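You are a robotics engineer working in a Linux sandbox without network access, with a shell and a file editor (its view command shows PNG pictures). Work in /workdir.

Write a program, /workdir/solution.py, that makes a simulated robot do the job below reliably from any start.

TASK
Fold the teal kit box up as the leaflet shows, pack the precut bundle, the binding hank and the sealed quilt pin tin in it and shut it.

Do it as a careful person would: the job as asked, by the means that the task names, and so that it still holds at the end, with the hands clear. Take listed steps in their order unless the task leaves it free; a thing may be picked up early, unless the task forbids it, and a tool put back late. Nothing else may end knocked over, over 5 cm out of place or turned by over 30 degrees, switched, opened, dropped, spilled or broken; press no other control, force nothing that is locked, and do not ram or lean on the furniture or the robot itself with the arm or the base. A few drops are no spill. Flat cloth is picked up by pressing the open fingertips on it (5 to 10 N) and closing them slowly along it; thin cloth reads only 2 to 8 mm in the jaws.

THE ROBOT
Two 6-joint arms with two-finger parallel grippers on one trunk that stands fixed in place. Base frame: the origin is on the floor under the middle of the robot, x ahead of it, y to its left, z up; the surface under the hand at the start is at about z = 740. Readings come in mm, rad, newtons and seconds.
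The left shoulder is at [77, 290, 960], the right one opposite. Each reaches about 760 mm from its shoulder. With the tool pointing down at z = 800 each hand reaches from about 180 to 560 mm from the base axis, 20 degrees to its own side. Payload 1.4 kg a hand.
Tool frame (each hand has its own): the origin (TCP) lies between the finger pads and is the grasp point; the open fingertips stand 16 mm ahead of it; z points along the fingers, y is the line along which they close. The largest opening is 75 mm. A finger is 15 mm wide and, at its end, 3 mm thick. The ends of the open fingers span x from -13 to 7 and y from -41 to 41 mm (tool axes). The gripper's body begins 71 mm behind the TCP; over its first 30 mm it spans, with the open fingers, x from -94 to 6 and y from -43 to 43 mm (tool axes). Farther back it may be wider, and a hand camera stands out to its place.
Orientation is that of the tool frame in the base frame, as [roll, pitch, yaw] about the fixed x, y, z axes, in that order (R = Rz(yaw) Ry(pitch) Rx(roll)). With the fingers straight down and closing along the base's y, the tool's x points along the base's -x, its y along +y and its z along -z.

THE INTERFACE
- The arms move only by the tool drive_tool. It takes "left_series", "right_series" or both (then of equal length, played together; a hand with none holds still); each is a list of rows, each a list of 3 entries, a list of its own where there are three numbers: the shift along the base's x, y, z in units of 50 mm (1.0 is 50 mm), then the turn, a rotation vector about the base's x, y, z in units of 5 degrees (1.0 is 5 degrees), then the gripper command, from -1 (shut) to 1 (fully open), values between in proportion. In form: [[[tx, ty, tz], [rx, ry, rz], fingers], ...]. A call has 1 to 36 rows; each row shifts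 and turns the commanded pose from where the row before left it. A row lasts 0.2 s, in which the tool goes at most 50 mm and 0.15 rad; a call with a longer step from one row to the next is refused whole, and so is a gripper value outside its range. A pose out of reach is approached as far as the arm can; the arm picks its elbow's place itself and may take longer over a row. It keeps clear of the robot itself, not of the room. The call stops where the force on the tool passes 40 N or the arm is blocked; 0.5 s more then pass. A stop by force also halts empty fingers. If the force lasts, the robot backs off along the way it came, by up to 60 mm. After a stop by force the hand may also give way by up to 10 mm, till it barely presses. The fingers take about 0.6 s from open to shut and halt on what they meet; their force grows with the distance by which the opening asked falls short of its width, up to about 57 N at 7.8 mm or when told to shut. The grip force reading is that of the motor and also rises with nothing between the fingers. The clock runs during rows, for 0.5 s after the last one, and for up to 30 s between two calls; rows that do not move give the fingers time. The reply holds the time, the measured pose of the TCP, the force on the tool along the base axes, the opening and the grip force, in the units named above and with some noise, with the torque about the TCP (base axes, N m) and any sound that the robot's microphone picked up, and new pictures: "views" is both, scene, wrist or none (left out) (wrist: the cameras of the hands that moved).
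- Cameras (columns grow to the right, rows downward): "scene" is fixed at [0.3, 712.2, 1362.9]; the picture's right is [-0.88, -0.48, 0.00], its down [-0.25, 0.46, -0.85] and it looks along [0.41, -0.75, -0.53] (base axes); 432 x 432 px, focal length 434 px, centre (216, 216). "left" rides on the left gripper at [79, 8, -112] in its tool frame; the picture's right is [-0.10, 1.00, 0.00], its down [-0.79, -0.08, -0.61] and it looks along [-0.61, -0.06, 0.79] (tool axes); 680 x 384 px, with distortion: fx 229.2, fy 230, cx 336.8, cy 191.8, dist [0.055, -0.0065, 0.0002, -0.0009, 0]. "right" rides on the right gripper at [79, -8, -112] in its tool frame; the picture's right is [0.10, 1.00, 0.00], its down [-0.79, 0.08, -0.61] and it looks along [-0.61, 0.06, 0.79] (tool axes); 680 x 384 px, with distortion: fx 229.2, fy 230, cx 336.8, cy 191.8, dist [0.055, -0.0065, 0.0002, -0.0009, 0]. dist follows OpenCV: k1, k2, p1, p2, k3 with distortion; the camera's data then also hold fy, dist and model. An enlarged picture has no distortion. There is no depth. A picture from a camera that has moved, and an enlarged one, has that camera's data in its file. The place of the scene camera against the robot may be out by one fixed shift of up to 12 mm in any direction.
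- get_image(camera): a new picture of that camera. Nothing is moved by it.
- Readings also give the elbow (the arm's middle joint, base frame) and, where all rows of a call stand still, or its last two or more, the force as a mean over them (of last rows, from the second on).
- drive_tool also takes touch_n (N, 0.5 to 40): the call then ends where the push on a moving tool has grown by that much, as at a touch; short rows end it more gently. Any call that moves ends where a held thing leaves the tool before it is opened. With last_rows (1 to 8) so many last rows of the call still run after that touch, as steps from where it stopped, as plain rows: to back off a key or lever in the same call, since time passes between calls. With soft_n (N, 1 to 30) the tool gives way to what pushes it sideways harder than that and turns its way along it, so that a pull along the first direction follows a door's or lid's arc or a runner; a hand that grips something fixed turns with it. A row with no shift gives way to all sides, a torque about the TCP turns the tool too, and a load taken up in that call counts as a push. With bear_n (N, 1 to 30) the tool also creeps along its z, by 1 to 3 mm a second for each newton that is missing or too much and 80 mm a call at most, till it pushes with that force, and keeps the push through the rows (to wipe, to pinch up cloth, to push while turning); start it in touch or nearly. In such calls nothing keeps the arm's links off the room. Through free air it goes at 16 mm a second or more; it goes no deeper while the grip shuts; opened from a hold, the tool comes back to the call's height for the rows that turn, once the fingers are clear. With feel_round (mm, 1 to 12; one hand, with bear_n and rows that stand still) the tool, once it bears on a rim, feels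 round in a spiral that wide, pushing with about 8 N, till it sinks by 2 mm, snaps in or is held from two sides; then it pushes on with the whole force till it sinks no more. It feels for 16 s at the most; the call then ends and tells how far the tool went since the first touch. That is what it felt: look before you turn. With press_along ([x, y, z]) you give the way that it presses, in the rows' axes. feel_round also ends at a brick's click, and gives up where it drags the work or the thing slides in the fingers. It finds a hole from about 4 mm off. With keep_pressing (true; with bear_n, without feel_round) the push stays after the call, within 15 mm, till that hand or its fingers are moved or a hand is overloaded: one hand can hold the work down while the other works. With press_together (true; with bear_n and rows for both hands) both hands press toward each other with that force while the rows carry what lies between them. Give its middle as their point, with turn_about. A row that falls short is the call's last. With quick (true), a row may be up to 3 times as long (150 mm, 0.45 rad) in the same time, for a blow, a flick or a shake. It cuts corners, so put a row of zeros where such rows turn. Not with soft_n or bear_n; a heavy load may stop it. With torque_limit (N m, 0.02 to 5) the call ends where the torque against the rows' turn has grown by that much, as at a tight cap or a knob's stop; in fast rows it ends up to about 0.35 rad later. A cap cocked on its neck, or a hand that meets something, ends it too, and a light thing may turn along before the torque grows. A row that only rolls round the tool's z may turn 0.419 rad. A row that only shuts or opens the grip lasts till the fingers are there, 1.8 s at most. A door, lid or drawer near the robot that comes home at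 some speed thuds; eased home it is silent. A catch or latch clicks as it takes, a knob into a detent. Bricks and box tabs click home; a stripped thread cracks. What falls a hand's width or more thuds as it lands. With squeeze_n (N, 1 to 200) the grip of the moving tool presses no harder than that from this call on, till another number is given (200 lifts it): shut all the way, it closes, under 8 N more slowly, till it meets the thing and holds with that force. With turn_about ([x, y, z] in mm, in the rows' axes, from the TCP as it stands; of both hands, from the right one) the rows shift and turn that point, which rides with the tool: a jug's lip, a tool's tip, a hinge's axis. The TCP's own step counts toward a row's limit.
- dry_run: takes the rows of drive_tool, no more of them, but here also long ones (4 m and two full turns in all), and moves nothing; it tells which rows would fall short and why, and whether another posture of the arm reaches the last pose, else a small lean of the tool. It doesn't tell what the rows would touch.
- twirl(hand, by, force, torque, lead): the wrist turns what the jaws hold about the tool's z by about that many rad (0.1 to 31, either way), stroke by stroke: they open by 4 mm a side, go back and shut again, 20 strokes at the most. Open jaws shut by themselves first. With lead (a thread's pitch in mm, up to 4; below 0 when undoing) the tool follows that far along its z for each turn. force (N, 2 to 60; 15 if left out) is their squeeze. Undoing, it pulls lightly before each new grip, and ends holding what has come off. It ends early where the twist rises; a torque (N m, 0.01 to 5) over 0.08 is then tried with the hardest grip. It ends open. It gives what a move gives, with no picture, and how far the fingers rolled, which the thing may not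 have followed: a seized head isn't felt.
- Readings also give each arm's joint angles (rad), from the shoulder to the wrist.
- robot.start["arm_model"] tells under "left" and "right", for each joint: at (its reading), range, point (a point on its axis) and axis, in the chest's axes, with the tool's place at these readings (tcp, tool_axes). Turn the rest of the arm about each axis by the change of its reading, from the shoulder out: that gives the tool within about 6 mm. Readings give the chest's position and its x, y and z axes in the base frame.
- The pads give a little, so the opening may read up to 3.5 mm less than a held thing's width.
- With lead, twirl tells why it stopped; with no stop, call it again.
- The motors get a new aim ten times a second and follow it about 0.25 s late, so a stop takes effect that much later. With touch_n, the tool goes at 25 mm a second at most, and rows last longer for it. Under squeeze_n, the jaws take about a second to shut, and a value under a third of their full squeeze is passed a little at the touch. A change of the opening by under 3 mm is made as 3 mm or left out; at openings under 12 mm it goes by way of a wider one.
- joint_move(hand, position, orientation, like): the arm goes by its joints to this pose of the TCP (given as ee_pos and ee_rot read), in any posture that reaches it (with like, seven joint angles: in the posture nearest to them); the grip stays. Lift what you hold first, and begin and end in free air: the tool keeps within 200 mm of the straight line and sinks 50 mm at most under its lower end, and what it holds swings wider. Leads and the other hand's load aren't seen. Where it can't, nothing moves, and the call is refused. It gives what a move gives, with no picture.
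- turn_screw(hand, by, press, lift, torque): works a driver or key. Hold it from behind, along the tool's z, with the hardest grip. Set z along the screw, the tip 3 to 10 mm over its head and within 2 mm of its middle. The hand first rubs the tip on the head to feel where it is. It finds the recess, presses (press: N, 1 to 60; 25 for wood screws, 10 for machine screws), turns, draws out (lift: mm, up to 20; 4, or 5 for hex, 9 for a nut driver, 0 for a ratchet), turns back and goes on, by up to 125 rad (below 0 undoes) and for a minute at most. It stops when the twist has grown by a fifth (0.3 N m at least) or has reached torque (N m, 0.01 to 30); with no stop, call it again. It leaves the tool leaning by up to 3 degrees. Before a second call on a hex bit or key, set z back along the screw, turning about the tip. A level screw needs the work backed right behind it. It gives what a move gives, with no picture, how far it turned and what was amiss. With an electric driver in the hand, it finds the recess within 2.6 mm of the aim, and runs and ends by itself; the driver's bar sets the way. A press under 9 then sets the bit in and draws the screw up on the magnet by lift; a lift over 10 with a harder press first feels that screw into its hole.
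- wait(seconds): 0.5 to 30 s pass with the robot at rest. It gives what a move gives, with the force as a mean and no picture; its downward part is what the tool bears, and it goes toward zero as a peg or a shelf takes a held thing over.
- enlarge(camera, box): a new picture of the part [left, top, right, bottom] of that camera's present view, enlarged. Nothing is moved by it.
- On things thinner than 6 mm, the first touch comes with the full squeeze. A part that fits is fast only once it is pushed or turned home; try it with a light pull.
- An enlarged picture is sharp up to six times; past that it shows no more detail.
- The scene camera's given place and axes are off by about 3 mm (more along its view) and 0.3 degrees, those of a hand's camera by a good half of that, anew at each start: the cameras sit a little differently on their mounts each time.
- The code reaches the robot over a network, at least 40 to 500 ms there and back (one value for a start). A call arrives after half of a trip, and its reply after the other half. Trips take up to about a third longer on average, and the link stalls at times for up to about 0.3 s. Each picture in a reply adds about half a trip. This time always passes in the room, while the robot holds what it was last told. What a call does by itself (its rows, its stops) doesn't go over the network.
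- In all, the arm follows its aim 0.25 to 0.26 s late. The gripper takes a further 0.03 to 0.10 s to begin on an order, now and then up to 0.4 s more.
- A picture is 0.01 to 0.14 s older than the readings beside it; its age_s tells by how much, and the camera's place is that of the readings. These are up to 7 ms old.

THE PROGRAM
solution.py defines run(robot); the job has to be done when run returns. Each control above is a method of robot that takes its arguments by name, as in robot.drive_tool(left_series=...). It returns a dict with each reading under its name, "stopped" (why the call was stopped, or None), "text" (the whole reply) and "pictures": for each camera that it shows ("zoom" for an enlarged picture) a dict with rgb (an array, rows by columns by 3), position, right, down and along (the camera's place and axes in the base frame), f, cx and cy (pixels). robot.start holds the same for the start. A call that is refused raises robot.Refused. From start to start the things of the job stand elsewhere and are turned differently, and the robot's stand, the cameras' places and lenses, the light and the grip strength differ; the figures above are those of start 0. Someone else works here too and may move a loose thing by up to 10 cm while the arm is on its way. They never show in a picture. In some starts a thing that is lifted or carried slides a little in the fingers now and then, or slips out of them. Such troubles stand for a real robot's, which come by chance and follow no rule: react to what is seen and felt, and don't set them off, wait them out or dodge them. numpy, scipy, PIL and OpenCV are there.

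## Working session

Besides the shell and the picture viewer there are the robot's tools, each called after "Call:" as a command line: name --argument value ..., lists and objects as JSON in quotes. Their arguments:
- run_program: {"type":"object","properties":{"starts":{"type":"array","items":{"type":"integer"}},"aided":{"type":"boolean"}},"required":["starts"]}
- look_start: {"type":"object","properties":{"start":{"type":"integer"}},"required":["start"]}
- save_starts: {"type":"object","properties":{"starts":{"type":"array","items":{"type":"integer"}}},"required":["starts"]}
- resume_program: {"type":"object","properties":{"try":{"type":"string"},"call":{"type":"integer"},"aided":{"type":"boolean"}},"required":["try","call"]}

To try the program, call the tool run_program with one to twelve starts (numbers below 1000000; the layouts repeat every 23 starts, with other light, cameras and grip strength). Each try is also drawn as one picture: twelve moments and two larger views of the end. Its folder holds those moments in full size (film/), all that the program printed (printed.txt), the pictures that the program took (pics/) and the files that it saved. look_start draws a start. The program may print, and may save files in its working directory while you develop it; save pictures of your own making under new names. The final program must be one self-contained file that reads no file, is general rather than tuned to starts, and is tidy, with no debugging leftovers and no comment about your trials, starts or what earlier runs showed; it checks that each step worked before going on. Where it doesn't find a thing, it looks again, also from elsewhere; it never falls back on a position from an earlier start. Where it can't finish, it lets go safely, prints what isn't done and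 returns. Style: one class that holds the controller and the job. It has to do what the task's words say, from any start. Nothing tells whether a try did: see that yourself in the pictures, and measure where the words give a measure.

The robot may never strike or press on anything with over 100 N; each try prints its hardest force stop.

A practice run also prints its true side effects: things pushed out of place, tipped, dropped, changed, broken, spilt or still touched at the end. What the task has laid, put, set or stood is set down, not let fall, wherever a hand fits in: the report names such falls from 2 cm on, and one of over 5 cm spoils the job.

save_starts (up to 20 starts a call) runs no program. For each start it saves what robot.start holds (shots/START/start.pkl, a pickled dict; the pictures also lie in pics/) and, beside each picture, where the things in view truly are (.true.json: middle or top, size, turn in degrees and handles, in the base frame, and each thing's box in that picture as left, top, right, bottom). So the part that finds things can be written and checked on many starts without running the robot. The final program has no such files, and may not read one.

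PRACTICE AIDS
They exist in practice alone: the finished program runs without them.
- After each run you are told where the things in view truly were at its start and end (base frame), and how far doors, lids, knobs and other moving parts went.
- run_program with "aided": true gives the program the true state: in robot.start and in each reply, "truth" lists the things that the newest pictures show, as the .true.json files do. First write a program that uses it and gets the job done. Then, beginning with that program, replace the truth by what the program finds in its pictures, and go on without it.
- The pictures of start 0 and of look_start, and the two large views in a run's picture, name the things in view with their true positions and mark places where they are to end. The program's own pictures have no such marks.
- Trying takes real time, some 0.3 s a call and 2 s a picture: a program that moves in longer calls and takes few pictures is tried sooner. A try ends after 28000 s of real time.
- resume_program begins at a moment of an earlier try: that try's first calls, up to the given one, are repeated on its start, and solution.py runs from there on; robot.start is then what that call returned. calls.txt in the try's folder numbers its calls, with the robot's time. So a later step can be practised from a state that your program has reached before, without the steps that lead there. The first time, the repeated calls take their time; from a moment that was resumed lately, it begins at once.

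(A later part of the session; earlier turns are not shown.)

Call:
run_program --starts '[6]' --aided true

```text
start 6: the program ran to its end; ended at 2 s after 5 calls; force stops 0; side effects: none; picture: runs/003_start6/film.png
truly, at the start (base frame, mm): teal kit box middle [556.0, -23.0, 741.0], turned 128.0 degrees; precut bundle middle [513.0, -376.0, 749.0], turned 61.0 degrees; teal kit box inside top [553.0, -26.0, 743.0], turned 128.0 degrees; binding hank middle [514.0, 280.0, 748.0], turned -102.0 degrees; sealed quilt pin tin middle [407.0, -305.0, 748.0], turned -92.0 degrees; teal kit box right inner wall middle [438.0, 128.0, 741.0], turned to 0.0 degrees (shut 90.0, open 0.0); teal kit box right back ear middle [413.0, 19.0, 741.0], turned to 0.0 degrees (shut 90.0, open 0.0); teal kit box right wall top middle [458.0, 103.0, 741.0], turned to 0.0 degrees (shut 90.0, open 0.0); teal kit box right lid wing middle [351.0, -45.0, 741.0], turned to 0.0 degrees (shut 90.0, open 0.0); teal kit box right outer wall middle [478.0, 77.0, 741.0], turned to -0.0 degrees (shut 90.0, open 0.0); teal kit box tuck flap middle [353.0, -181.0, 741.0], turned to -0.0 degrees (shut 90.0, open 0.0); teal kit box lid middle [418.0, -130.0, 741.0], turned to -0.0 degrees (shut 90.0, open 0.0); teal kit box right front ear middle [550.0, 125.0, 741.0], turned to -0.0 degrees (shut 90.0, open 0.0); teal kit box back wall middle [486.0, -77.0, 741.0], turned to -0.0 degrees (shut 90.0, open 0.0); teal kit box left lid wing middle [483.0, -217.0, 741.0], turned to 0.0 degrees (shut 90.0, open 0.0); teal kit box front wall middle [625.0, 31.0, 741.0], turned to 0.0 degrees (shut 90.0, open 0.0)
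truly, at the end (base frame, mm): teal kit box middle [556.0, -23.0, 741.0], turned 128.0 degrees; precut bundle middle [513.0, -376.0, 749.0], turned 61.0 degrees; teal kit box inside top [553.0, -26.0, 743.0], turned 128.0 degrees; binding hank middle [514.0, 280.0, 748.0], turned -102.0 degrees; sealed quilt pin tin middle [407.0, -305.0, 748.0], turned -92.0 degrees; teal kit box right inner wall middle [438.0, 128.0, 741.0], turned to 0.0 degrees (shut 90.0, open 0.0); teal kit box right back ear middle [413.0, 19.0, 741.0], turned to 0.0 degrees (shut 90.0, open 0.0); teal kit box right wall top middle [458.0, 103.0, 741.0], turned to 0.0 degrees (shut 90.0, open 0.0); teal kit box right lid wing middle [351.0, -45.0, 741.0], turned to 0.0 degrees (shut 90.0, open 0.0); teal kit box right outer wall middle [478.0, 77.0, 741.0], turned to -0.0 degrees (shut 90.0, open 0.0); teal kit box tuck flap middle [353.0, -181.0, 741.0], turned to -0.0 degrees (shut 90.0, open 0.0); teal kit box lid middle [418.0, -130.0, 741.0], turned to -0.0 degrees (shut 90.0, open 0.0); teal kit box right front ear middle [550.0, 125.0, 741.0], turned to -0.0 degrees (shut 90.0, open 0.0); teal kit box back wall middle [486.0, -77.0, 741.0], turned to -0.0 degrees (shut 90.0, open 0.0); teal kit box left lid wing middle [483.0, -217.0, 741.0], turned to 0.0 degrees (shut 90.0, open 0.0); teal kit box front wall middle [625.0, 31.0, 741.0], turned to 0.0 degrees (shut 90.0, open 0.0)
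truly, parts that move: teal kit box right inner wall turns from 90 (shut) to 0 (open) degrees: 0 at the start, 0 to 0 on the way, 0 at the end; teal kit box right back ear turns from 90 (shut) to 0 (open) degrees: 0 at the start, 0 to 0 on the way, 0 at the end; teal kit box right wall top turns from 90 (shut) to 0 (open) degrees: 0 at the start, 0 to 0 on the way, 0 at the end; teal kit box right lid wing turns from 90 (shut) to 0 (open) degrees: 0 at the start, 0 to 0 on the way, 0 at the end; teal kit box right outer wall turns from 90 (shut) to 0 (open) degrees: -0 at the start, -0 to -0 on the way, -0 at the end; teal kit box tuck flap turns from 90 (shut) to 0 (open) degrees: -0 at the start, -0 to -0 on the way, -0 at the end; teal kit box lid turns from 90 (shut) to 0 (open) degrees: -0 at the start, -0 to -0 on the way, -0 at the end; teal kit box right front ear turns from 90 (shut) to 0 (open) degrees: -0 at the start, -0 to -0 on the way, -0 at the end
2.01 times; it has an f, cx and cy of its own
```

```bash
cd /workdir; ls -R runs/003_start6; cat runs/003_start6/calls.txt; python3 -c "
from PIL import Image
import glob
print([Image.open(f).size for f in glob.glob('runs/003_start6/*.png')])
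W=Image.new('RGB',(1728,1728))
for i in range(4):
    im=Image.open(f'runs/003_start6/zz{i}.png').resize((864,864),Image.LANCZOS); W.paste(im,((i%2)*864,(i//2)*864))
W.save('tmp/a.png')
"
```

```text
runs/003_start6:
calls.txt
film
film.png
pics
printed.txt
solution.py
z1.png
zz0.png
zz1.png
zz2.png
zz3.png

runs/003_start6/film:
00_0s.png
01_0s.png
02_0s.png
03_0s.png
04_0s.png
05_0s.png
06_2s.png
07_2s.png
08_2s.png
09_2s.png
10_2s.png
11_2s.png

runs/003_start6/pics:
000_left.json
000_left.png
000_right.json
000_right.png
000_scene.json
000_scene.png
001_zoom.json
001_zoom.png
002_zoom.json
002_zoom.png
003_zoom.json
003_zoom.png
004_zoom.json
004_zoom.png
005_zoom.json
005_zoom.png
1 0.1 s enlarge
2 0.4 s enlarge
3 0.8 s enlarge
4 1.1 s enlarge
5 1.5 s enlarge
[(432, 432), (432, 432), (432, 432), (432, 432), (432, 432), (1280, 1000)]
```

View /workdir/tmp/a.png

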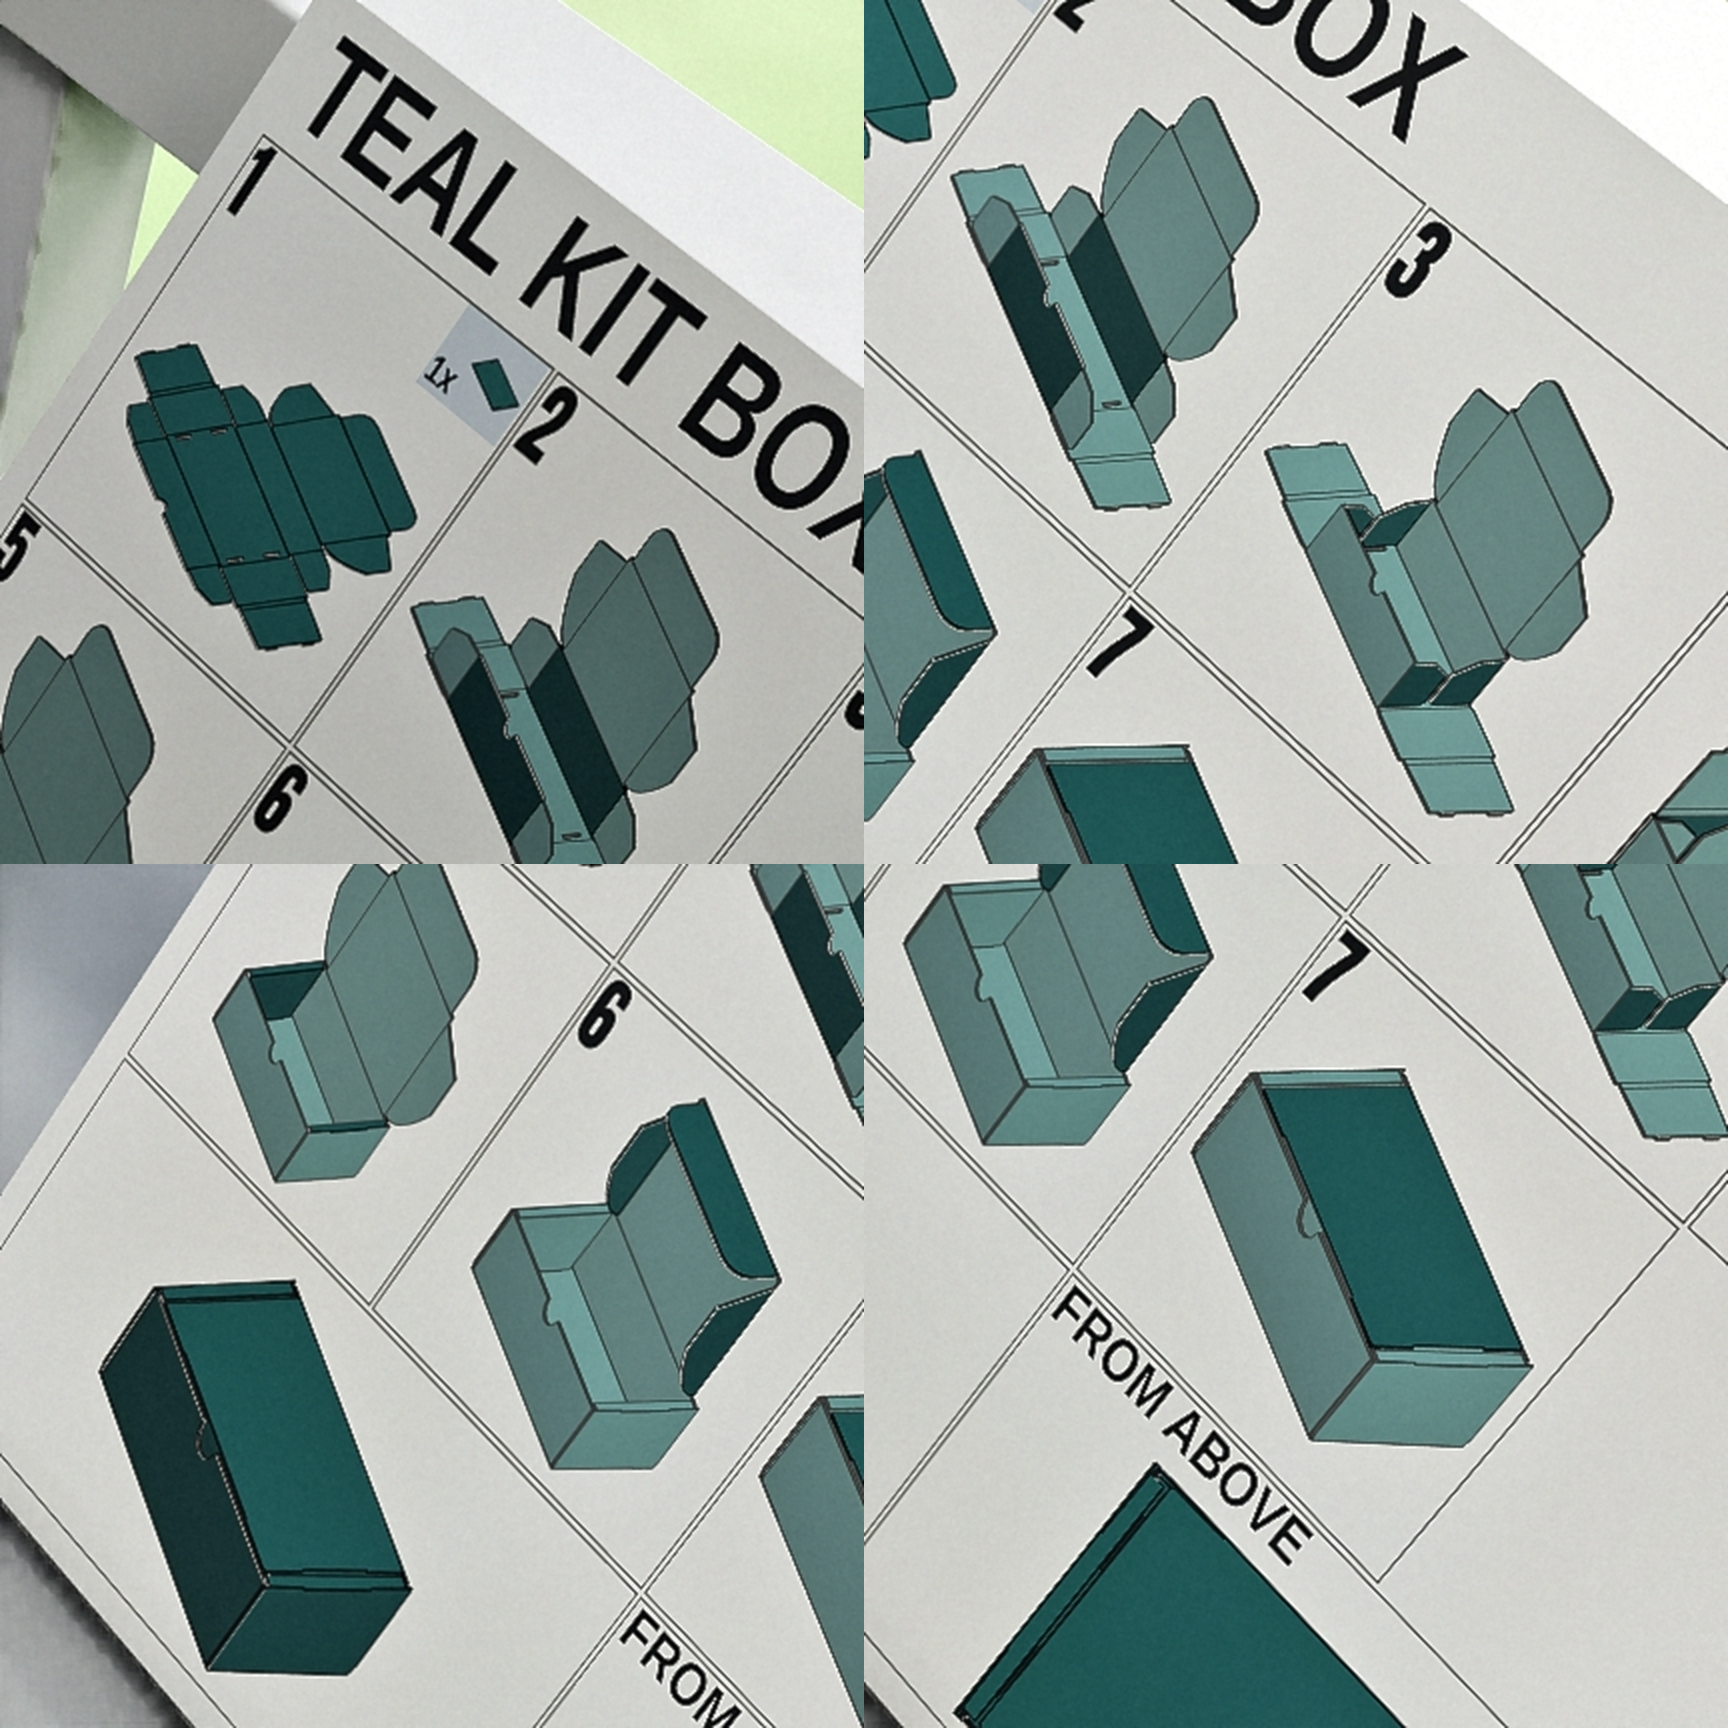

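View /workdir/runs/003_start6/film.png

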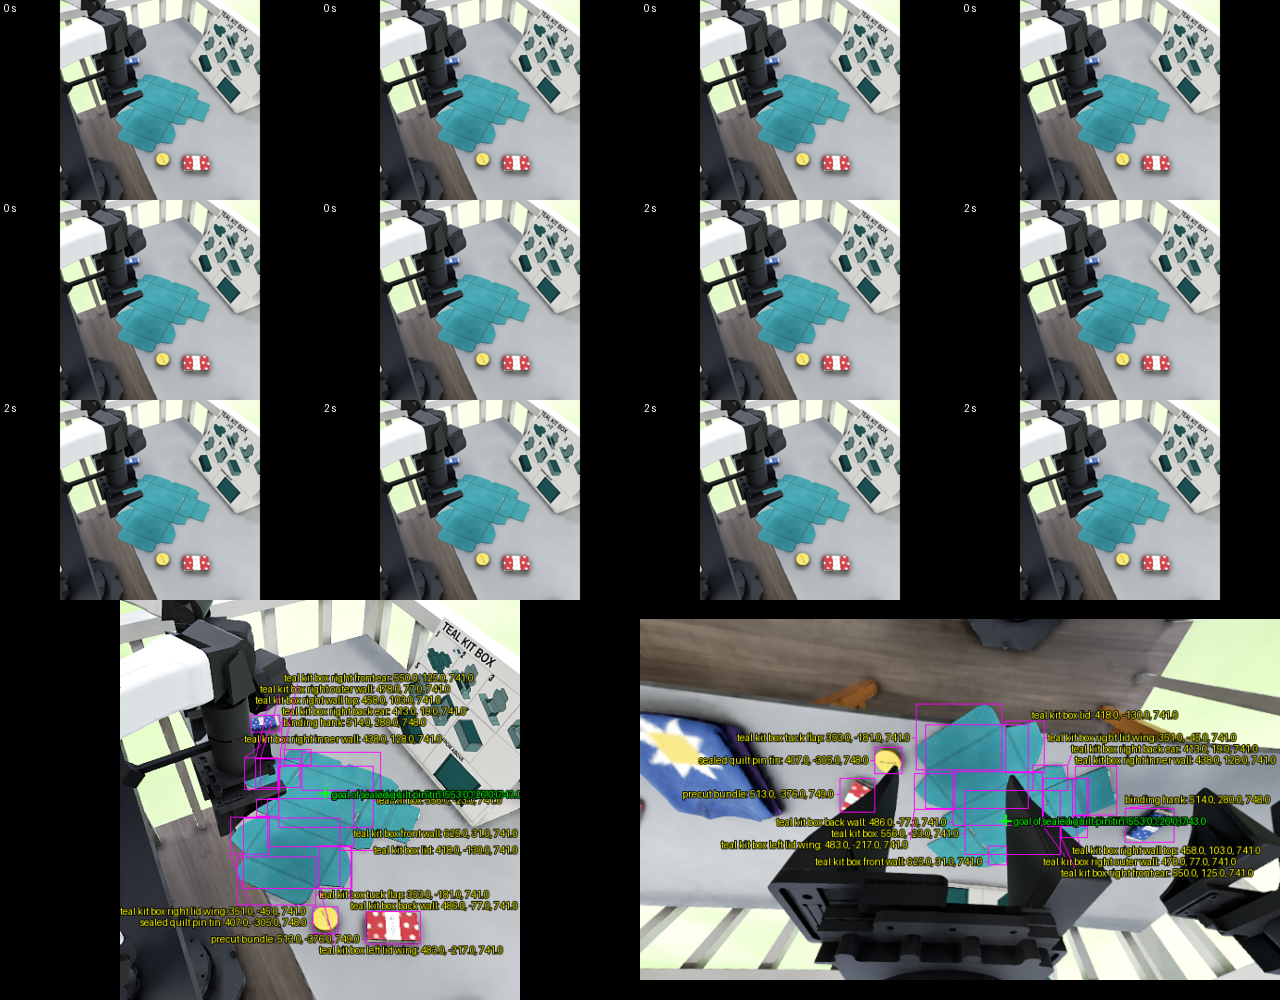

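```bash
cd /workdir; pip list 2>/dev/null | head -50; which gcc g++ cc clang rustc; cat > devlib.py <<'E'
import numpy as np
X=1
E
cat > solution.py <<'E'
import numpy as np, os, sys, time
from PIL import Image
from scipy.spatial.transform import Rotation as Rot
def run(robot):
    try:
        import devlib
        print('import ok')
    except Exception as e: print('no import', e)
    def show(r,h):
        print(round(r['clock'],2), r['stopped'], r[h+'_ee_pos'], r[h+'_ee_rot'], r[h+'_contact_force'], r[h+'_gripper_width'], r[h+'_joint angles'])
    r=robot.start; show(r,'left')
    t=time.time()
    r=robot.drive_tool(left_series=[[[0.5,0,-0.5],[0,0,0],1]]*3); show(r,'left'); print(r['text']); print(r.keys())
    for i in range(3):
        r=robot.drive_tool(left_series=[[[0,0,0],[0,0,0],1]]*2); show(r,'left')
    for i in range(6):
        r=robot.drive_tool(left_series=[[[0.04,0,0],[0,0,0],1]]*1); show(r,'left')
    for i in range(6):
        r=robot.drive_tool(left_series=[[[-0.04,0,0],[0,0,0],1]]*1); show(r,'left')
    for i in range(6):
        r=robot.drive_tool(left_series=[[[0,0,0.04],[0,0,0],1]]*1); show(r,'left')
    for i in range(6):
        r=robot.drive_tool(left_series=[[[0,0,-0.04],[0,0,0],1]]*1); show(r,'left')
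    r=robot.wait(seconds=2); show(r,'left')
    print('real',time.time()-t)
    d=robot.dry_run(left_series=[[[8,0,0],[0,0,0],1]]); print(d)
    r=robot.get_image(camera='scene')
    p=r['pictures']['scene']
    def proj(P):
        d=np.array(P)-p['position']; z=d@p['along']; return np.array([p['cx']+p['f']*(d@p['right'])/z,p['cy']+p['f']*(d@p['down'])/z])
    r=robot.drive_tool(left_series=[[[0,0,0],[0,0,0],1]]*2)
    for k in range(4):
        u=proj(np.array(r['left_ee_pos'])+[15,0,40])
        z=robot.enlarge(camera='scene',box=[int(u[0]-45),int(u[1]-45),int(u[0]+45),int(u[1]+45)])
        if k==0: print({a:b for a,b in z.items() if a!='pictures'},{a:b for a,b in z['pictures']['zoom'].items() if a!='rgb'})
        r=robot.drive_tool(left_series=[[[0,0,0],[0,0,1.5],[1,-1,-1,-1][k]]]*6); show(r,'left')
E
```

```text
which: no gcc in (/usr/local/sbin:/usr/local/bin:/usr/sbin:/usr/bin:/sbin:/bin)
which: no g++ in (/usr/local/sbin:/usr/local/bin:/usr/sbin:/usr/bin:/sbin:/bin)
which: no cc in (/usr/local/sbin:/usr/local/bin:/usr/sbin:/usr/bin:/sbin:/bin)
which: no clang in (/usr/local/sbin:/usr/local/bin:/usr/sbin:/usr/bin:/sbin:/bin)
which: no rustc in (/usr/local/sbin:/usr/local/bin:/usr/sbin:/usr/bin:/sbin:/bin)
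```

Call:
run_program --starts '[5]'

```text
start 5: the program ran to its end; ended at 35 s after 40 calls; force stops 0; side effects: none; picture: runs/004_start5/film.png
truly, at the start (base frame, mm): teal kit box middle [494.0, -114.0, 741.0], turned 47.0 degrees; precut bundle middle [437.0, -497.0, 749.0], turned -69.0 degrees; teal kit box inside top [491.0, -111.0, 743.0], turned 47.0 degrees; binding hank middle [392.0, 183.0, 748.0], turned -110.0 degrees; sealed quilt pin tin middle [553.0, -367.0, 748.0], turned 127.0 degrees; teal kit box left lid wing middle [291.0, -75.0, 741.0], turned to 0.0 degrees (shut 90.0, open 0.0); teal kit box tuck flap middle [305.0, 60.0, 741.0], turned to -0.0 degrees (shut 90.0, open 0.0); teal kit box lid middle [366.0, 4.0, 741.0], turned to -0.0 degrees (shut 90.0, open 0.0); teal kit box left back ear middle [348.0, -144.0, 741.0], turned to 0.0 degrees (shut 90.0, open 0.0); teal kit box back wall middle [429.0, -54.0, 741.0], turned to -0.0 degrees (shut 90.0, open 0.0); teal kit box right lid wing middle [438.0, 85.0, 741.0], turned to 0.0 degrees (shut 90.0, open 0.0); teal kit box left outer wall middle [407.0, -208.0, 741.0], turned to -0.0 degrees (shut 90.0, open 0.0); teal kit box left wall top middle [385.0, -232.0, 741.0], turned to 0.0 degrees (shut 90.0, open 0.0); teal kit box left inner wall middle [364.0, -255.0, 741.0], turned to 0.0 degrees (shut 90.0, open 0.0); teal kit box right back ear middle [512.0, 34.0, 741.0], turned to 0.0 degrees (shut 90.0, open 0.0); folded t-shirt middle [430.0, -695.0, 771.0], turned -89.0 degrees
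truly, at the end (base frame, mm): teal kit box middle [494.0, -114.0, 741.0], turned 47.0 degrees; precut bundle middle [437.0, -497.0, 749.0], turned -69.0 degrees; teal kit box inside top [491.0, -111.0, 743.0], turned 47.0 degrees; binding hank middle [392.0, 183.0, 748.0], turned -110.0 degrees; sealed quilt pin tin middle [553.0, -367.0, 748.0], turned 127.0 degrees; teal kit box lid middle [366.0, 4.0, 741.0], turned to -0.0 degrees (shut 90.0, open 0.0); teal kit box left lid wing middle [291.0, -75.0, 741.0], turned to 0.0 degrees (shut 90.0, open 0.0); teal kit box tuck flap middle [305.0, 60.0, 741.0], turned to -0.0 degrees (shut 90.0, open 0.0); teal kit box back wall middle [429.0, -54.0, 741.0], turned to -0.0 degrees (shut 90.0, open 0.0); teal kit box left back ear middle [348.0, -144.0, 741.0], turned to 0.0 degrees (shut 90.0, open 0.0); teal kit box right lid wing middle [438.0, 85.0, 741.0], turned to 0.0 degrees (shut 90.0, open 0.0); teal kit box right back ear middle [512.0, 34.0, 741.0], turned to 0.0 degrees (shut 90.0, open 0.0); teal kit box left outer wall middle [407.0, -208.0, 741.0], turned to -0.0 degrees (shut 90.0, open 0.0); teal kit box left wall top middle [385.0, -232.0, 741.0], turned to 0.0 degrees (shut 90.0, open 0.0); teal kit box right outer wall middle [580.0, -20.0, 741.0], turned to -0.0 degrees (shut 90.0, open 0.0); teal kit box left inner wall middle [364.0, -255.0, 741.0], turned to 0.0 degrees (shut 90.0, open 0.0)
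truly, parts that move: teal kit box left lid wing turns from 90 (shut) to 0 (open) degrees: 0 at the start, 0 to 0 on the way, 0 at the end; teal kit box tuck flap turns from 90 (shut) to 0 (open) degrees: -0 at the start, -0 to -0 on the way, -0 at the end; teal kit box lid turns from 90 (shut) to 0 (open) degrees: -0 at the start, -0 to -0 on the way, -0 at the end; teal kit box left back ear turns from 90 (shut) to 0 (open) degrees: 0 at the start, 0 to 0 on the way, 0 at the end; teal kit box back wall turns from 90 (shut) to 0 (open) degrees: -0 at the start, -0 to -0 on the way, -0 at the end; teal kit box right lid wing turns from 90 (shut) to 0 (open) degrees: 0 at the start, 0 to 0 on the way, 0 at the end; teal kit box left outer wall turns from 90 (shut) to 0 (open) degrees: -0 at the start, -0 to -0 on the way, -0 at the end; teal kit box left wall top turns from 90 (shut) to 0 (open) degrees: 0 at the start, 0 to 0 on the way, 0 at the end
.091, 1.293, 1.58, 0.735]
17.7 None [347.9, -5.7, 899.1] [3.126, -0.005, 3.13] [-0.3, 1.2, -1.6] 74.9 [0.749, 0.766, 0.0, 1.091, 1.3, 1.58, 0.735]
18.6 None [347.4, -5.1, 900.3] [3.124, -0.007, 3.13] [-0.9, 1.8, -2.5] 74.9 [0.749, 0.766, 0.0, 1.086, 1.307, 1.58, 0.735]
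19.5 None [347.8, -5.7, 902.8] [3.124, -0.005, 3.129] [-1.6, 2.7, -3.3] 74.9 [0.749, 0.766, 0.0, 1.073, 1.316, 1.58, 0.735]
20.3 None [347.7, -5.7, 902.9] [3.126, -0.005, 3.128] [0.5, 0.6, -1.4] 74.9 [0.749, 0.766, 0.0, 1.075, 1.316, 1.58, 0.735]
21.1 None [347.7, -5.7, 902.9] [3.126, -0.005, 3.128] [2.9, -1.9, -0.5] 74.9 [0.749, 0.764, 0.0, 1.075, 1.316, 1.58, 0.735]
22.0 None [348.3, -6.2, 902.5] [3.128, -0.002, 3.127] [4.8, -4.3, 0.6] 74.9 [0.749, 0.764, 0.0, 1.077, 1.311, 1.58, 0.735]
22.8 None [348.8, -6.7, 902.4] [3.131, 0.0, 3.128] [5.0, -3.5, 1.6] 74.9 [0.749, 0.764, 0.0, 1.077, 1.307, 1.58, 0.735]
23.6 None [348.3, -6.4, 899.6] [3.13, 0.0, 3.128] [6.3, -5.1, 2.3] 74.9 [0.749, 0.764, 0.0, 1.091, 1.297, 1.58, 0.735]
24.5 None [348.2, -6.4, 897.0] [3.13, 0.0, 3.128] [7.1, -3.7, 2.2] 74.9 [0.749, 0.763, 0.0, 1.101, 1.286, 1.58, 0.735]
27.1 None [348.3, -6.7, 896.9] [3.131, 0.0, 3.128] [6.4, -5.0, 1.7] 74.9 [0.749, 0.763, 0.0, 1.101, 1.285, 1.58, 0.735]
real 17.233397483825684
{'stopped': None, 'text': 'left hand would fall short: row 1 (row 1: joint 4 at its end (1 is at the shoulder); short by 339.0 mm and 0.0 rad; no clear posture reaches the last pose from here)', 'left hand would fall short': 'row 1 (row 1: joint 4 at its end (1 is at the shoulder); short by 339.0 mm and 0.0 rad; no clear posture reaches the last pose from here)', 'pictures': {}}
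{'stopped': None, 'text': '4.80 times; it has an f, cx and cy of its own', '4.80 times; it has an f, cx and cy of its own': ''} {'position': array([ 202.1,  524. , 1425.4]), 'right': array([-0.899 , -0.4379,  0.    ]), 'down': array([-0.2949,  0.6054, -0.7393]), 'along': array([ 0.3238, -0.6646, -0.6734]), 'f': 2186.0, 'cx': -43.2, 'cy': 240.0, 'age_s': 0.015}
30.5 None [343.4, -9.4, 894.8] [3.115, 0.007, -2.409] [6.5, -7.1, 1.7] 74.9 [0.73, 0.646, 0.0, 1.307, 1.215, 1.58, 1.463]
32.3 None [347.4, -6.9, 893.2] [3.119, 0.021, -1.836] [4.6, -4.7, -0.3] 0.0 [0.728, 0.557, 0.0, 1.454, 1.162, 1.58, 2.035]
33.3 None [348.6, -6.8, 893.4] [3.119, 0.021, -1.822] [5.6, -5.0, 0.3] 0.0 [0.726, 0.557, 0.0, 1.454, 1.162, 1.58, 2.047]
34.5 None [348.7, -6.7, 893.4] [3.119, 0.021, -1.822] [5.6, -4.3, 0.1] 0.0 [0.726, 0.555, 0.0, 1.454, 1.162, 1.58, 2.047]
```

```bash
cd /workdir; head -40 runs/004_start5/printed.txt | cut -c1-330; ls runs/004_start5/pics; python3 -c "
from PIL import Image
import glob
fs=sorted(glob.glob('runs/004_start5/pics/*zoom.png'))
W=Image.new('RGB',(1400,1400))
for i,f in enumerate(fs):
    im=Image.open(f).resize((700,700),Image.LANCZOS); W.paste(im,((i%2)*700,(i//2)*700))
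W.save('tmp/a.png')
"
```

```text
no import No module named 'devlib'
0.0 None [272.9, -8.7, 976.1] [3.14, 0.009, 3.129] [-1.8, 0.1, -0.8] 74.9 [0.881, 0.515, 0.0, 1.189, 1.433, 1.58, 0.869]
1.2 None [342.4, -4.4, 903.1] [3.124, -0.005, -3.138] [-6.3, 5.8, -1.8] 74.9 [0.754, 0.74, 0.0, 1.119, 1.299, 1.58, 0.757]
clock: 1.2
left_ee_pos: [342.4, -4.4, 903.1]
left_ee_rot: [3.124, -0.005, -3.138]
left_contact_force: [-6.3, 5.8, -1.8]
left_ft_torque: [0.0, 0.1, 0.01]
left_gripper_width: 74.9
left_grip_force: 0.0
left_joint angles: [0.754, 0.74, 0.0, 1.119, 1.299, 1.58, 0.757]
left_elbow: [204.0, 164.8, 1154.9]
right_ee_pos: [194.1, -520.8, 993.8]
right_ee_rot: [-3.126, 0.002, 3.131]
right_contact_force: [-0.4, -0.6, 0.6]
right_ft_torque: [0.02, 0.03, -0.01]
right_gripper_width: 74.9
right_grip_force: 0.0
right_joint angles: [-0.888, 0.033, 0.0, 1.738, 1.358, 1.58, -0.878]
right_elbow: [78.0, -322.0, 1223.9]
left joints allow a turn about the tool's z of: [2.967, -1.222]
chest position: [-0.1, 0.0, 959.9]
chest axes: [[1.0, 0.0, 0.0], [0.0, 1.0, 0.0], [0.0, 0.0, 1.0]]
dict_keys(['stopped', 'text', 'clock', 'left_ee_pos', 'left_ee_rot', 'left_contact_force', 'left_ft_torque', 'left_gripper_width', 'left_grip_force', 'left_joint angles', 'left_elbow', 'right_ee_pos', 'right_ee_rot', 'right_contact_force', 'right_ft_torque', 'right_gripper_width', 'right_grip_force', 'right_joint angles', 'right
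2.2 None [344.1, -5.5, 903.1] [3.131, 0.002, 3.136] [-6.6, 4.7, -1.4] 74.9 [0.754, 0.74, 0.0, 1.117, 1.292, 1.58, 0.749]
3.3 None [344.2, -5.6, 903.2] [3.131, 0.002, 3.136] [-6.2, 5.0, -2.3] 74.9 [0.754, 0.74, 0.0, 1.115, 1.292, 1.58, 0.749]
4.3 None [344.3, -5.6, 903.2] [3.131, 0.002, 3.136] [-5.8, 4.9, -1.9] 74.9 [0.754, 0.74, 0.0, 1.115, 1.292, 1.58, 0.749]
5.1 None [346.5, -7.4, 905.6] [3.138, 0.009, 3.135] [-7.4, 4.6, -1.1] 74.9 [0.752, 0.742, 0.0, 1.103, 1.293, 1.58, 0.747]
6.0 None [348.1, -8.1, 905.4] [3.14, 0.012, 3.13] [-7.9, 6.0, -2.2] 74.9 [0.752, 0.747, 0.0, 1.093, 1.293, 1.58, 0.742]
6.8 None [351.1, -9.0, 905.4] [-3.14, 0.014, 3.131] [-8.3, 7.3, -1.5] 74.9 [0.749, 0.754, 0.0, 1.079, 1.295, 1.58, 0.738]
7.6 None [352.9, -9.5, 904.9] [-3.138, 0.016, 3.131] [-8.3, 6.9, -1.8] 74.9 [0.747, 0.761, 0.0, 1.07, 1.297, 1.58, 0.737]
8.6 None [355.9, -11.1, 905.7] [-3.134, 0.021, 3.131] [-7.1, 4.9, -1.5] 74.9 [0.745, 0.77, 0.0, 1.052, 1.299, 1.58, 0.735]
9.4 None [356.5, -10.2, 905.4] [-3.134, 0.021, 3.131] [-8.8, 6.3, -2.6] 74.9 [0.744, 0.771, 0.0, 1.051, 1.3, 1.58, 0.733]
10.2 None [356.5, -10.2, 905.8] [-3.134, 0.021, 3.131] [-5.1, 3.9, -0.9] 74.9 [0.744, 0.771, 0.0, 1.049, 1.3, 1.58, 0.733]
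11.1 None [356.3, -10.4, 905.8] [-3.134, 0.021, 3.131] [-4.0, 3.9, -1.5] 74.9 [0.744, 0.77, 0.0, 1.051, 1.3, 1.58, 0.733]
11.9 None [355.7, -10.6, 905.6] [-3.134, 0.021, 3.129] [3.1, -2.4, 1.2] 74.9 [0.745, 0.768, 0.0, 1.054, 1.299, 1.58, 0.733]
12.7 None [352.6, -8.8, 902.8] [3.14, 0.012, 3.127] [4.0, -2.5, 1.8] 74.9 [0.747, 0.768, 0.0, 1.07, 1.297, 1.58, 0.733]
13.6 None [351.6, -8.4, 901.8] [3.138, 0.009, 3.128] [5.3, -4.4, 2.0] 74.9 [0.747, 0.766, 0.0, 1.075, 1.297, 1.58, 0.733]
14.4 None [349.9, -6.8, 899.3] [3.133, 0.002, 3.128] [5.1, -3.3, 1.7] 74.9 [0.747, 0.764, 0.0, 1.089, 1.292, 1.58, 0.733]
15.2 None [349.5, -6.8, 898.3] [3.131, 0.002, 3.128] [4.3, -2.0, 0.7] 74.9 [0.749, 0.764, 0.0, 1.093, 1.29, 1.58, 0.735]
000_left.json
000_left.png
000_right.json
000_right.png
000_scene.json
000_scene.png
036_scene.json
036_scene.png
038_zoom.json
038_zoom.png
040_zoom.json
040_zoom.png
042_zoom.json
042_zoom.png
045_zoom.json
045_zoom.png
```

View /workdir/tmp/a.png

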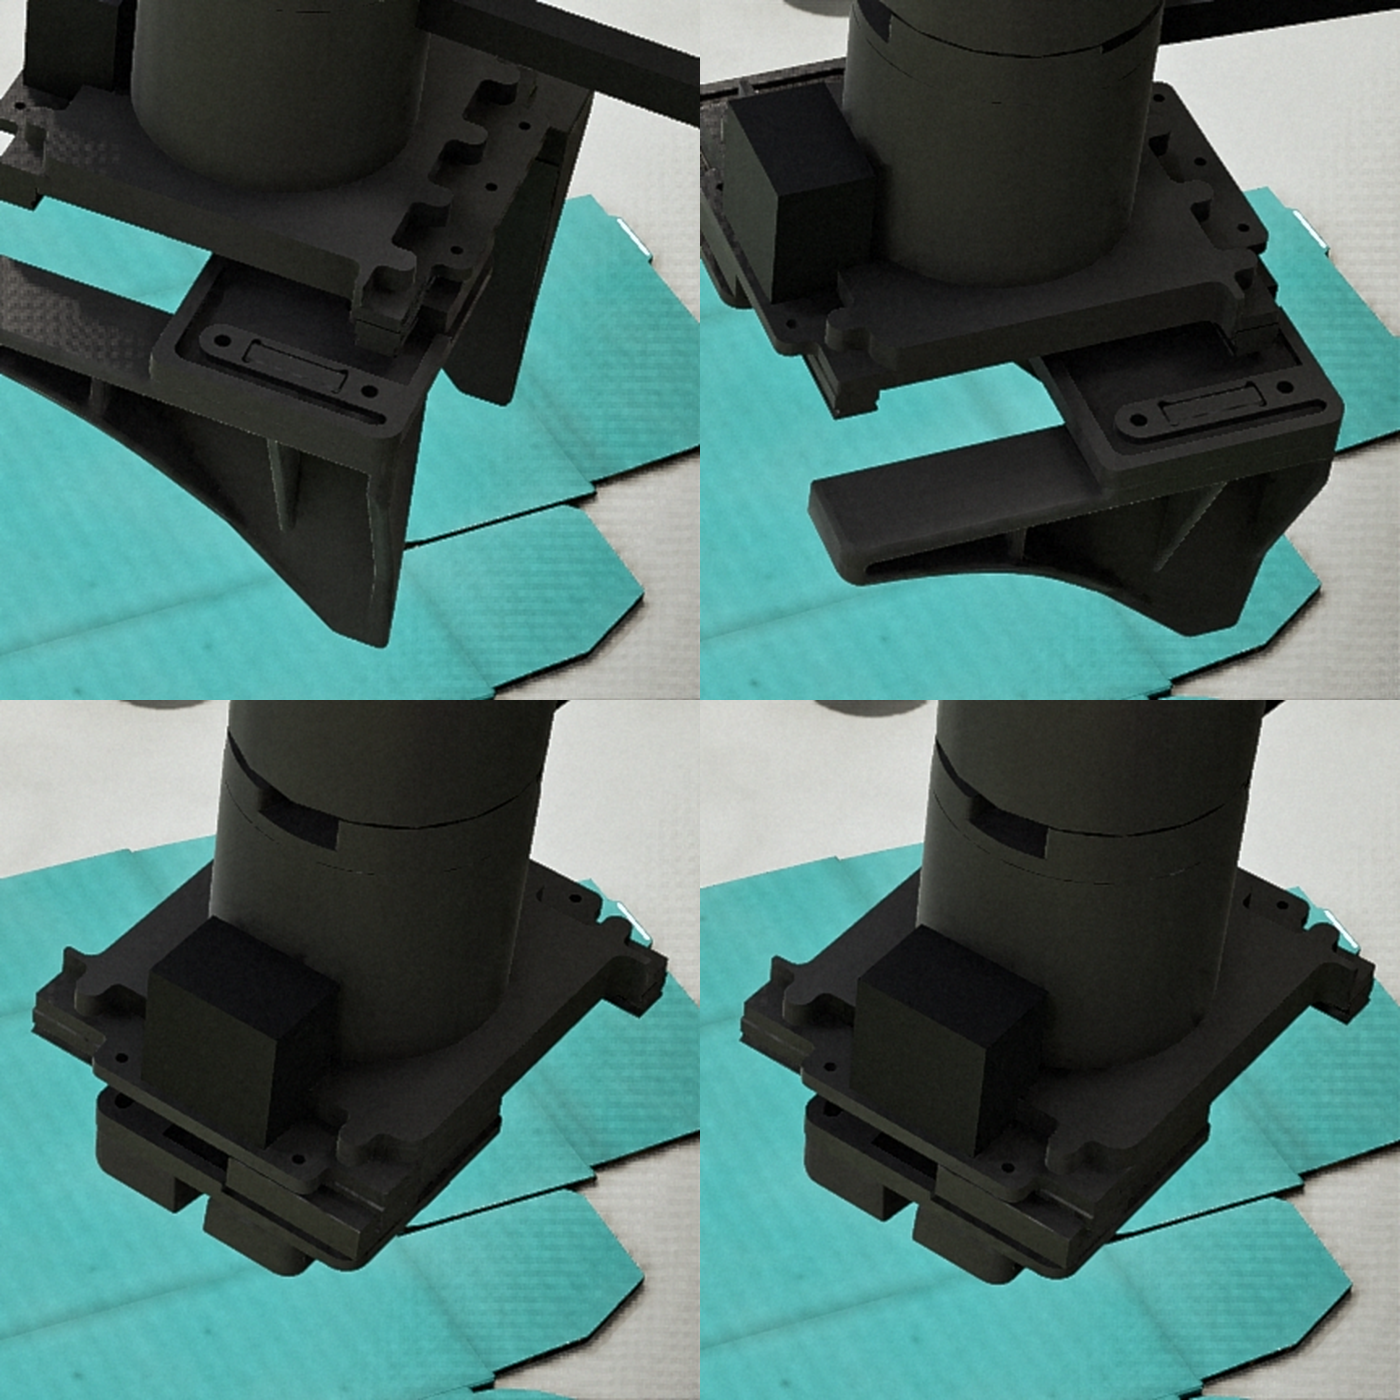

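```bash
cd /workdir; rm devlib.py; mkdir -p src; cat > tmp/kin0.py <<'E'
import pickle, numpy as np
from scipy.spatial.transform import Rotation as Rot
np.set_printoptions(precision=2,suppress=True,linewidth=200)
def fk(m,q,chest):
    R=np.eye(3);t=np.zeros(3);pts=[];axs=[]
    for i in range(7):
        a=np.array(m['axis'][i]);p=np.array(m['point'][i])
        if not a.any(): continue
        a=a/np.linalg.norm(a)
        pts.append(R@p+t+chest);axs.append(R@a)
        Ri=Rot.from_rotvec(a*(q[i]-m['at'][i])).as_matrix()
        t=t+R@(p-Ri@p);R=R@Ri
    return R@np.array(m['tcp'])+t+chest,R@np.array(m['tool_axes']).T,pts,axs
for s in [0,3,5,9]:
    d=pickle.load(open(f'shots/{s}/start.pkl','rb'))
    print(s,d['chest position'])
    for h in ['left','right']:
        p,R,pts,axs=fk(d['arm_model'][h],[0,np.pi/2,0,np.pi/2,0,np.pi/2,0],np.array(d['chest position']))
        if s==0 or h=='left': print(h,p,R.round(3).tolist(),np.array(pts).round(1).tolist(),np.array(axs).round(3).tolist())
for s in range(23):
    d=pickle.load(open(f'shots/{s}/start.pkl','rb'))
    print(s,d['left_ee_pos'],d['right_ee_pos'],d['pictures']['scene']['position'],d['pictures']['scene']['f'],d['pictures']['left']['f'],d['pictures']['left']['dist'][:2])
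E
python3 tmp/kin0.py
cat > tmp/top.py <<'E'
import pickle, numpy as np, cv2
from PIL import Image
def project(p,P):
    d=P-p['position']; z=d@p['along']; x=(d@p['right'])/z; y=(d@p['down'])/z
    if 'dist' in p:
        k1,k2,p1,p2,k3=p['dist']; r=x*x+y*y; g=1+k1*r+k2*r*r
        x,y=np.where(r<5,x*g+2*p1*x*y+p2*(r+2*x*x),99),y*g+p1*(r+2*y*y)+2*p2*x*y
    return np.where(z>0,p['cx']+p['f']*x,-99),p['cy']+p.get('fy',p['f'])*y
X,Y=np.meshgrid(np.arange(1100,100,-4.),np.arange(750,-750,-4.),indexing='ij')
P=np.stack([X,Y,0*X+741],-1)
W=Image.new('RGB',(375*5,250*5))
for s in range(23):
    d=pickle.load(open(f'shots/{s}/start.pkl','rb'))
    p=d['pictures']['scene'];u,v=project(p,P)
    im=cv2.remap(p['rgb'],u.astype('f4'),v.astype('f4'),cv2.INTER_LINEAR)
    for x in range(200,1100,200): cv2.line(im,(0,(1100-x)//4),(375,(1100-x)//4),(255,0,0),1)
    cv2.line(im,(187,0),(187,250),(255,0,0),1); cv2.putText(im,str(s),(5,20),0,0.7,(255,0,255),2)
    W.paste(Image.fromarray(im),((s%5)*375,(s//5)*250))
W.save('tmp/a.png')
E
python3 tmp/top.py
```

```text
0 [0.1, 0.0, 960.2]
left [359.94 300.04 474.92] [[-1.0, -0.0, -0.0], [-0.0, 1.0, -0.0], [0.0, -0.0, -1.0]] [[60.1, 300.0, 919.3], [80.1, 300.0, 960.2], [344.1, 299.9, 960.1], [404.0, 300.0, 715.1], [443.5, 300.0, 641.2], [404.0, 300.0, 605.8]] [[0.0, 0.0, -1.0], [0.0, 1.0, 0.0], [0.0, 1.0, -0.0], [0.0, 1.0, -0.0], [1.0, -0.0, -0.0], [0.0, 0.0, 1.0]]
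right [ 360.19 -299.97  474.91] [[-1.0, -0.0, -0.0], [-0.0, 1.0, -0.0], [0.0, -0.0, -1.0]] [[60.1, -300.0, 919.3], [80.1, -300.0, 960.2], [344.1, -300.0, 960.2], [404.2, -299.9, 715.2], [443.7, -300.0, 641.2], [404.2, -300.0, 605.9]] [[0.0, 0.0, 1.0], [-0.0, 1.0, 0.0], [-0.0, 1.0, 0.0], [-0.0, 1.0, 0.0], [-1.0, -0.0, -0.0], [-0.0, -0.0, -1.0]]
3 [0.1, -0.0, 959.9]
left [360.12 300.   474.5 ] [[-1.0, 0.0, -0.0], [0.0, 1.0, -0.0], [0.0, 0.0, -1.0]] [[60.1, 300.0, 919.0], [80.1, 300.0, 959.9], [344.1, 299.9, 959.9], [404.2, 300.0, 714.9], [443.6, 300.0, 640.8], [404.1, 300.0, 605.5]] [[0.0, 0.0, -1.0], [0.0, 1.0, 0.0], [0.0, 1.0, -0.0], [0.0, 1.0, 0.0], [1.0, -0.0, -0.0], [0.0, 0.0, 1.0]]
5 [-0.1, 0.0, 959.9]
left [359.88 299.98 474.57] [[-1.0, 0.0, -0.0], [0.0, 1.0, -0.0], [0.0, -0.0, -1.0]] [[59.9, 300.0, 919.0], [79.9, 300.0, 959.9], [343.9, 299.9, 959.8], [403.8, 299.9, 714.9], [443.3, 299.9, 640.8], [403.8, 299.9, 605.6]] [[0.0, 0.0, -1.0], [-0.0, 1.0, 0.0], [-0.0, 1.0, 0.0], [-0.0, 1.0, 0.0], [1.0, -0.0, -0.0], [0.0, 0.0, 1.0]]
9 [0.1, -0.0, 960.0]
left [360.05 300.04 474.74] [[-1.0, 0.0, -0.0], [-0.0, 1.0, 0.0], [0.0, 0.0, -1.0]] [[60.1, 300.0, 919.1], [80.1, 300.0, 960.0], [344.2, 300.0, 960.1], [404.1, 299.9, 715.0], [443.6, 300.0, 641.0], [404.1, 300.0, 605.7]] [[0.0, 0.0, -1.0], [0.0, 1.0, 0.0], [0.0, 1.0, 0.0], [0.0, 1.0, -0.0], [1.0, -0.0, -0.0], [0.0, -0.0, 1.0]]
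0 [307.8, 122.9, 950.6] [352.2, -175.5, 950.2] [   0.3  712.2 1362.9] 434.1 229.2 [ 0.06 -0.01]
1 [318.5, 97.3, 950.7] [310.8, -116.0, 950.5] [ 150.5  869.8 1368. ] 455.0 229.2 [ 0.06 -0.01]
2 [322.6, 72.4, 953.5] [341.2, -197.1, 951.1] [ 152.1  582.9 1411.5] 487.1 229.2 [ 0.06 -0.01]
3 [266.1, 49.3, 951.6] [341.6, -199.7, 978.0] [  193.4 -1039.7  1545.5] 593.5 229.2 [ 0.06 -0.01]
4 [364.9, 461.2, 950.6] [224.9, -500.8, 1003.7] [-125.5  473.2 1550.8] 453.8 229.2 [ 0.06 -0.01]
5 [272.9, -8.7, 976.1] [194.1, -520.7, 993.8] [ 202.1  524.  1425.4] 455.4 229.2 [ 0.06 -0.01]
6 [314.0, 105.6, 952.2] [281.3, -177.8, 1019.5] [ 241.7 -600.5 1526.9] 457.0 229.2 [ 0.06 -0.01]
7 [262.5, 67.0, 986.9] [343.7, -258.2, 949.7] [ 148.1 -780.1 1406. ] 538.3 229.2 [ 0.06 -0.01]
8 [273.0, -5.8, 976.4] [353.4, -383.1, 949.5] [ 360.2  529.2 1559.8] 398.9 229.2 [ 0.06 -0.01]
9 [362.5, 159.1, 951.0] [356.9, -166.4, 949.9] [-363.4 1103.  1933.3] 593.5 229.2 [ 0.06 -0.01]
10 [309.6, 118.6, 979.4] [250.0, -481.3, 1019.2] [  58.7  594.1 1500.9] 415.9 229.2 [ 0.06 -0.01]
11 [314.7, 105.1, 973.1] [254.9, -473.4, 977.4] [ 338.5  517.1 1623.1] 412.6 229.2 [ 0.06 -0.01]
12 [271.1, 35.1, 952.0] [266.2, -291.8, 1013.6] [ 152.   684.6 1896.1] 568.2 229.2 [ 0.06 -0.01]
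13 [316.1, 115.3, 953.0] [330.0, -515.7, 951.8] [ 395.9  680.2 1508.8] 415.0 229.2 [ 0.06 -0.01]
14 [352.4, 176.6, 951.0] [314.6, -108.9, 951.2] [ 183.2 -954.9 1669.4] 593.5 229.2 [ 0.06 -0.01]
15 [270.1, 34.4, 951.7] [381.4, -281.0, 950.0] [ 217.6  527.9 1555.3] 424.9 229.2 [ 0.06 -0.01]
16 [317.3, 96.5, 952.5] [376.5, -276.3, 949.7] [  -3.5  990.9 1527.7] 593.5 229.2 [ 0.06 -0.01]
17 [299.8, 145.3, 982.6] [308.2, -121.5, 950.6] [ 254.6  672.8 1614.7] 413.9 229.2 [ 0.06 -0.01]
18 [314.7, 105.7, 983.7] [324.9, -223.0, 976.6] [ -35.2  836.5 1678.6] 593.5 229.2 [ 0.06 -0.01]
19 [311.4, 113.9, 980.4] [292.4, -160.7, 1011.3] [ 197.7  987.7 1670. ] 593.5 229.2 [ 0.06 -0.01]
20 [341.7, 192.9, 950.0] [307.1, -125.3, 950.5] [  -9.9  919.9 1640.3] 532.0 229.2 [ 0.06 -0.01]
21 [272.1, 12.4, 952.8] [297.5, -259.2, 991.8] [  95.9  643.  1844. ] 577.0 229.2 [ 0.06 -0.01]
22 [271.5, -17.9, 954.4] [301.7, -315.0, 980.9] [  96.   909.1 1613.1] 593.5 229.2 [ 0.06 -0.01]
```

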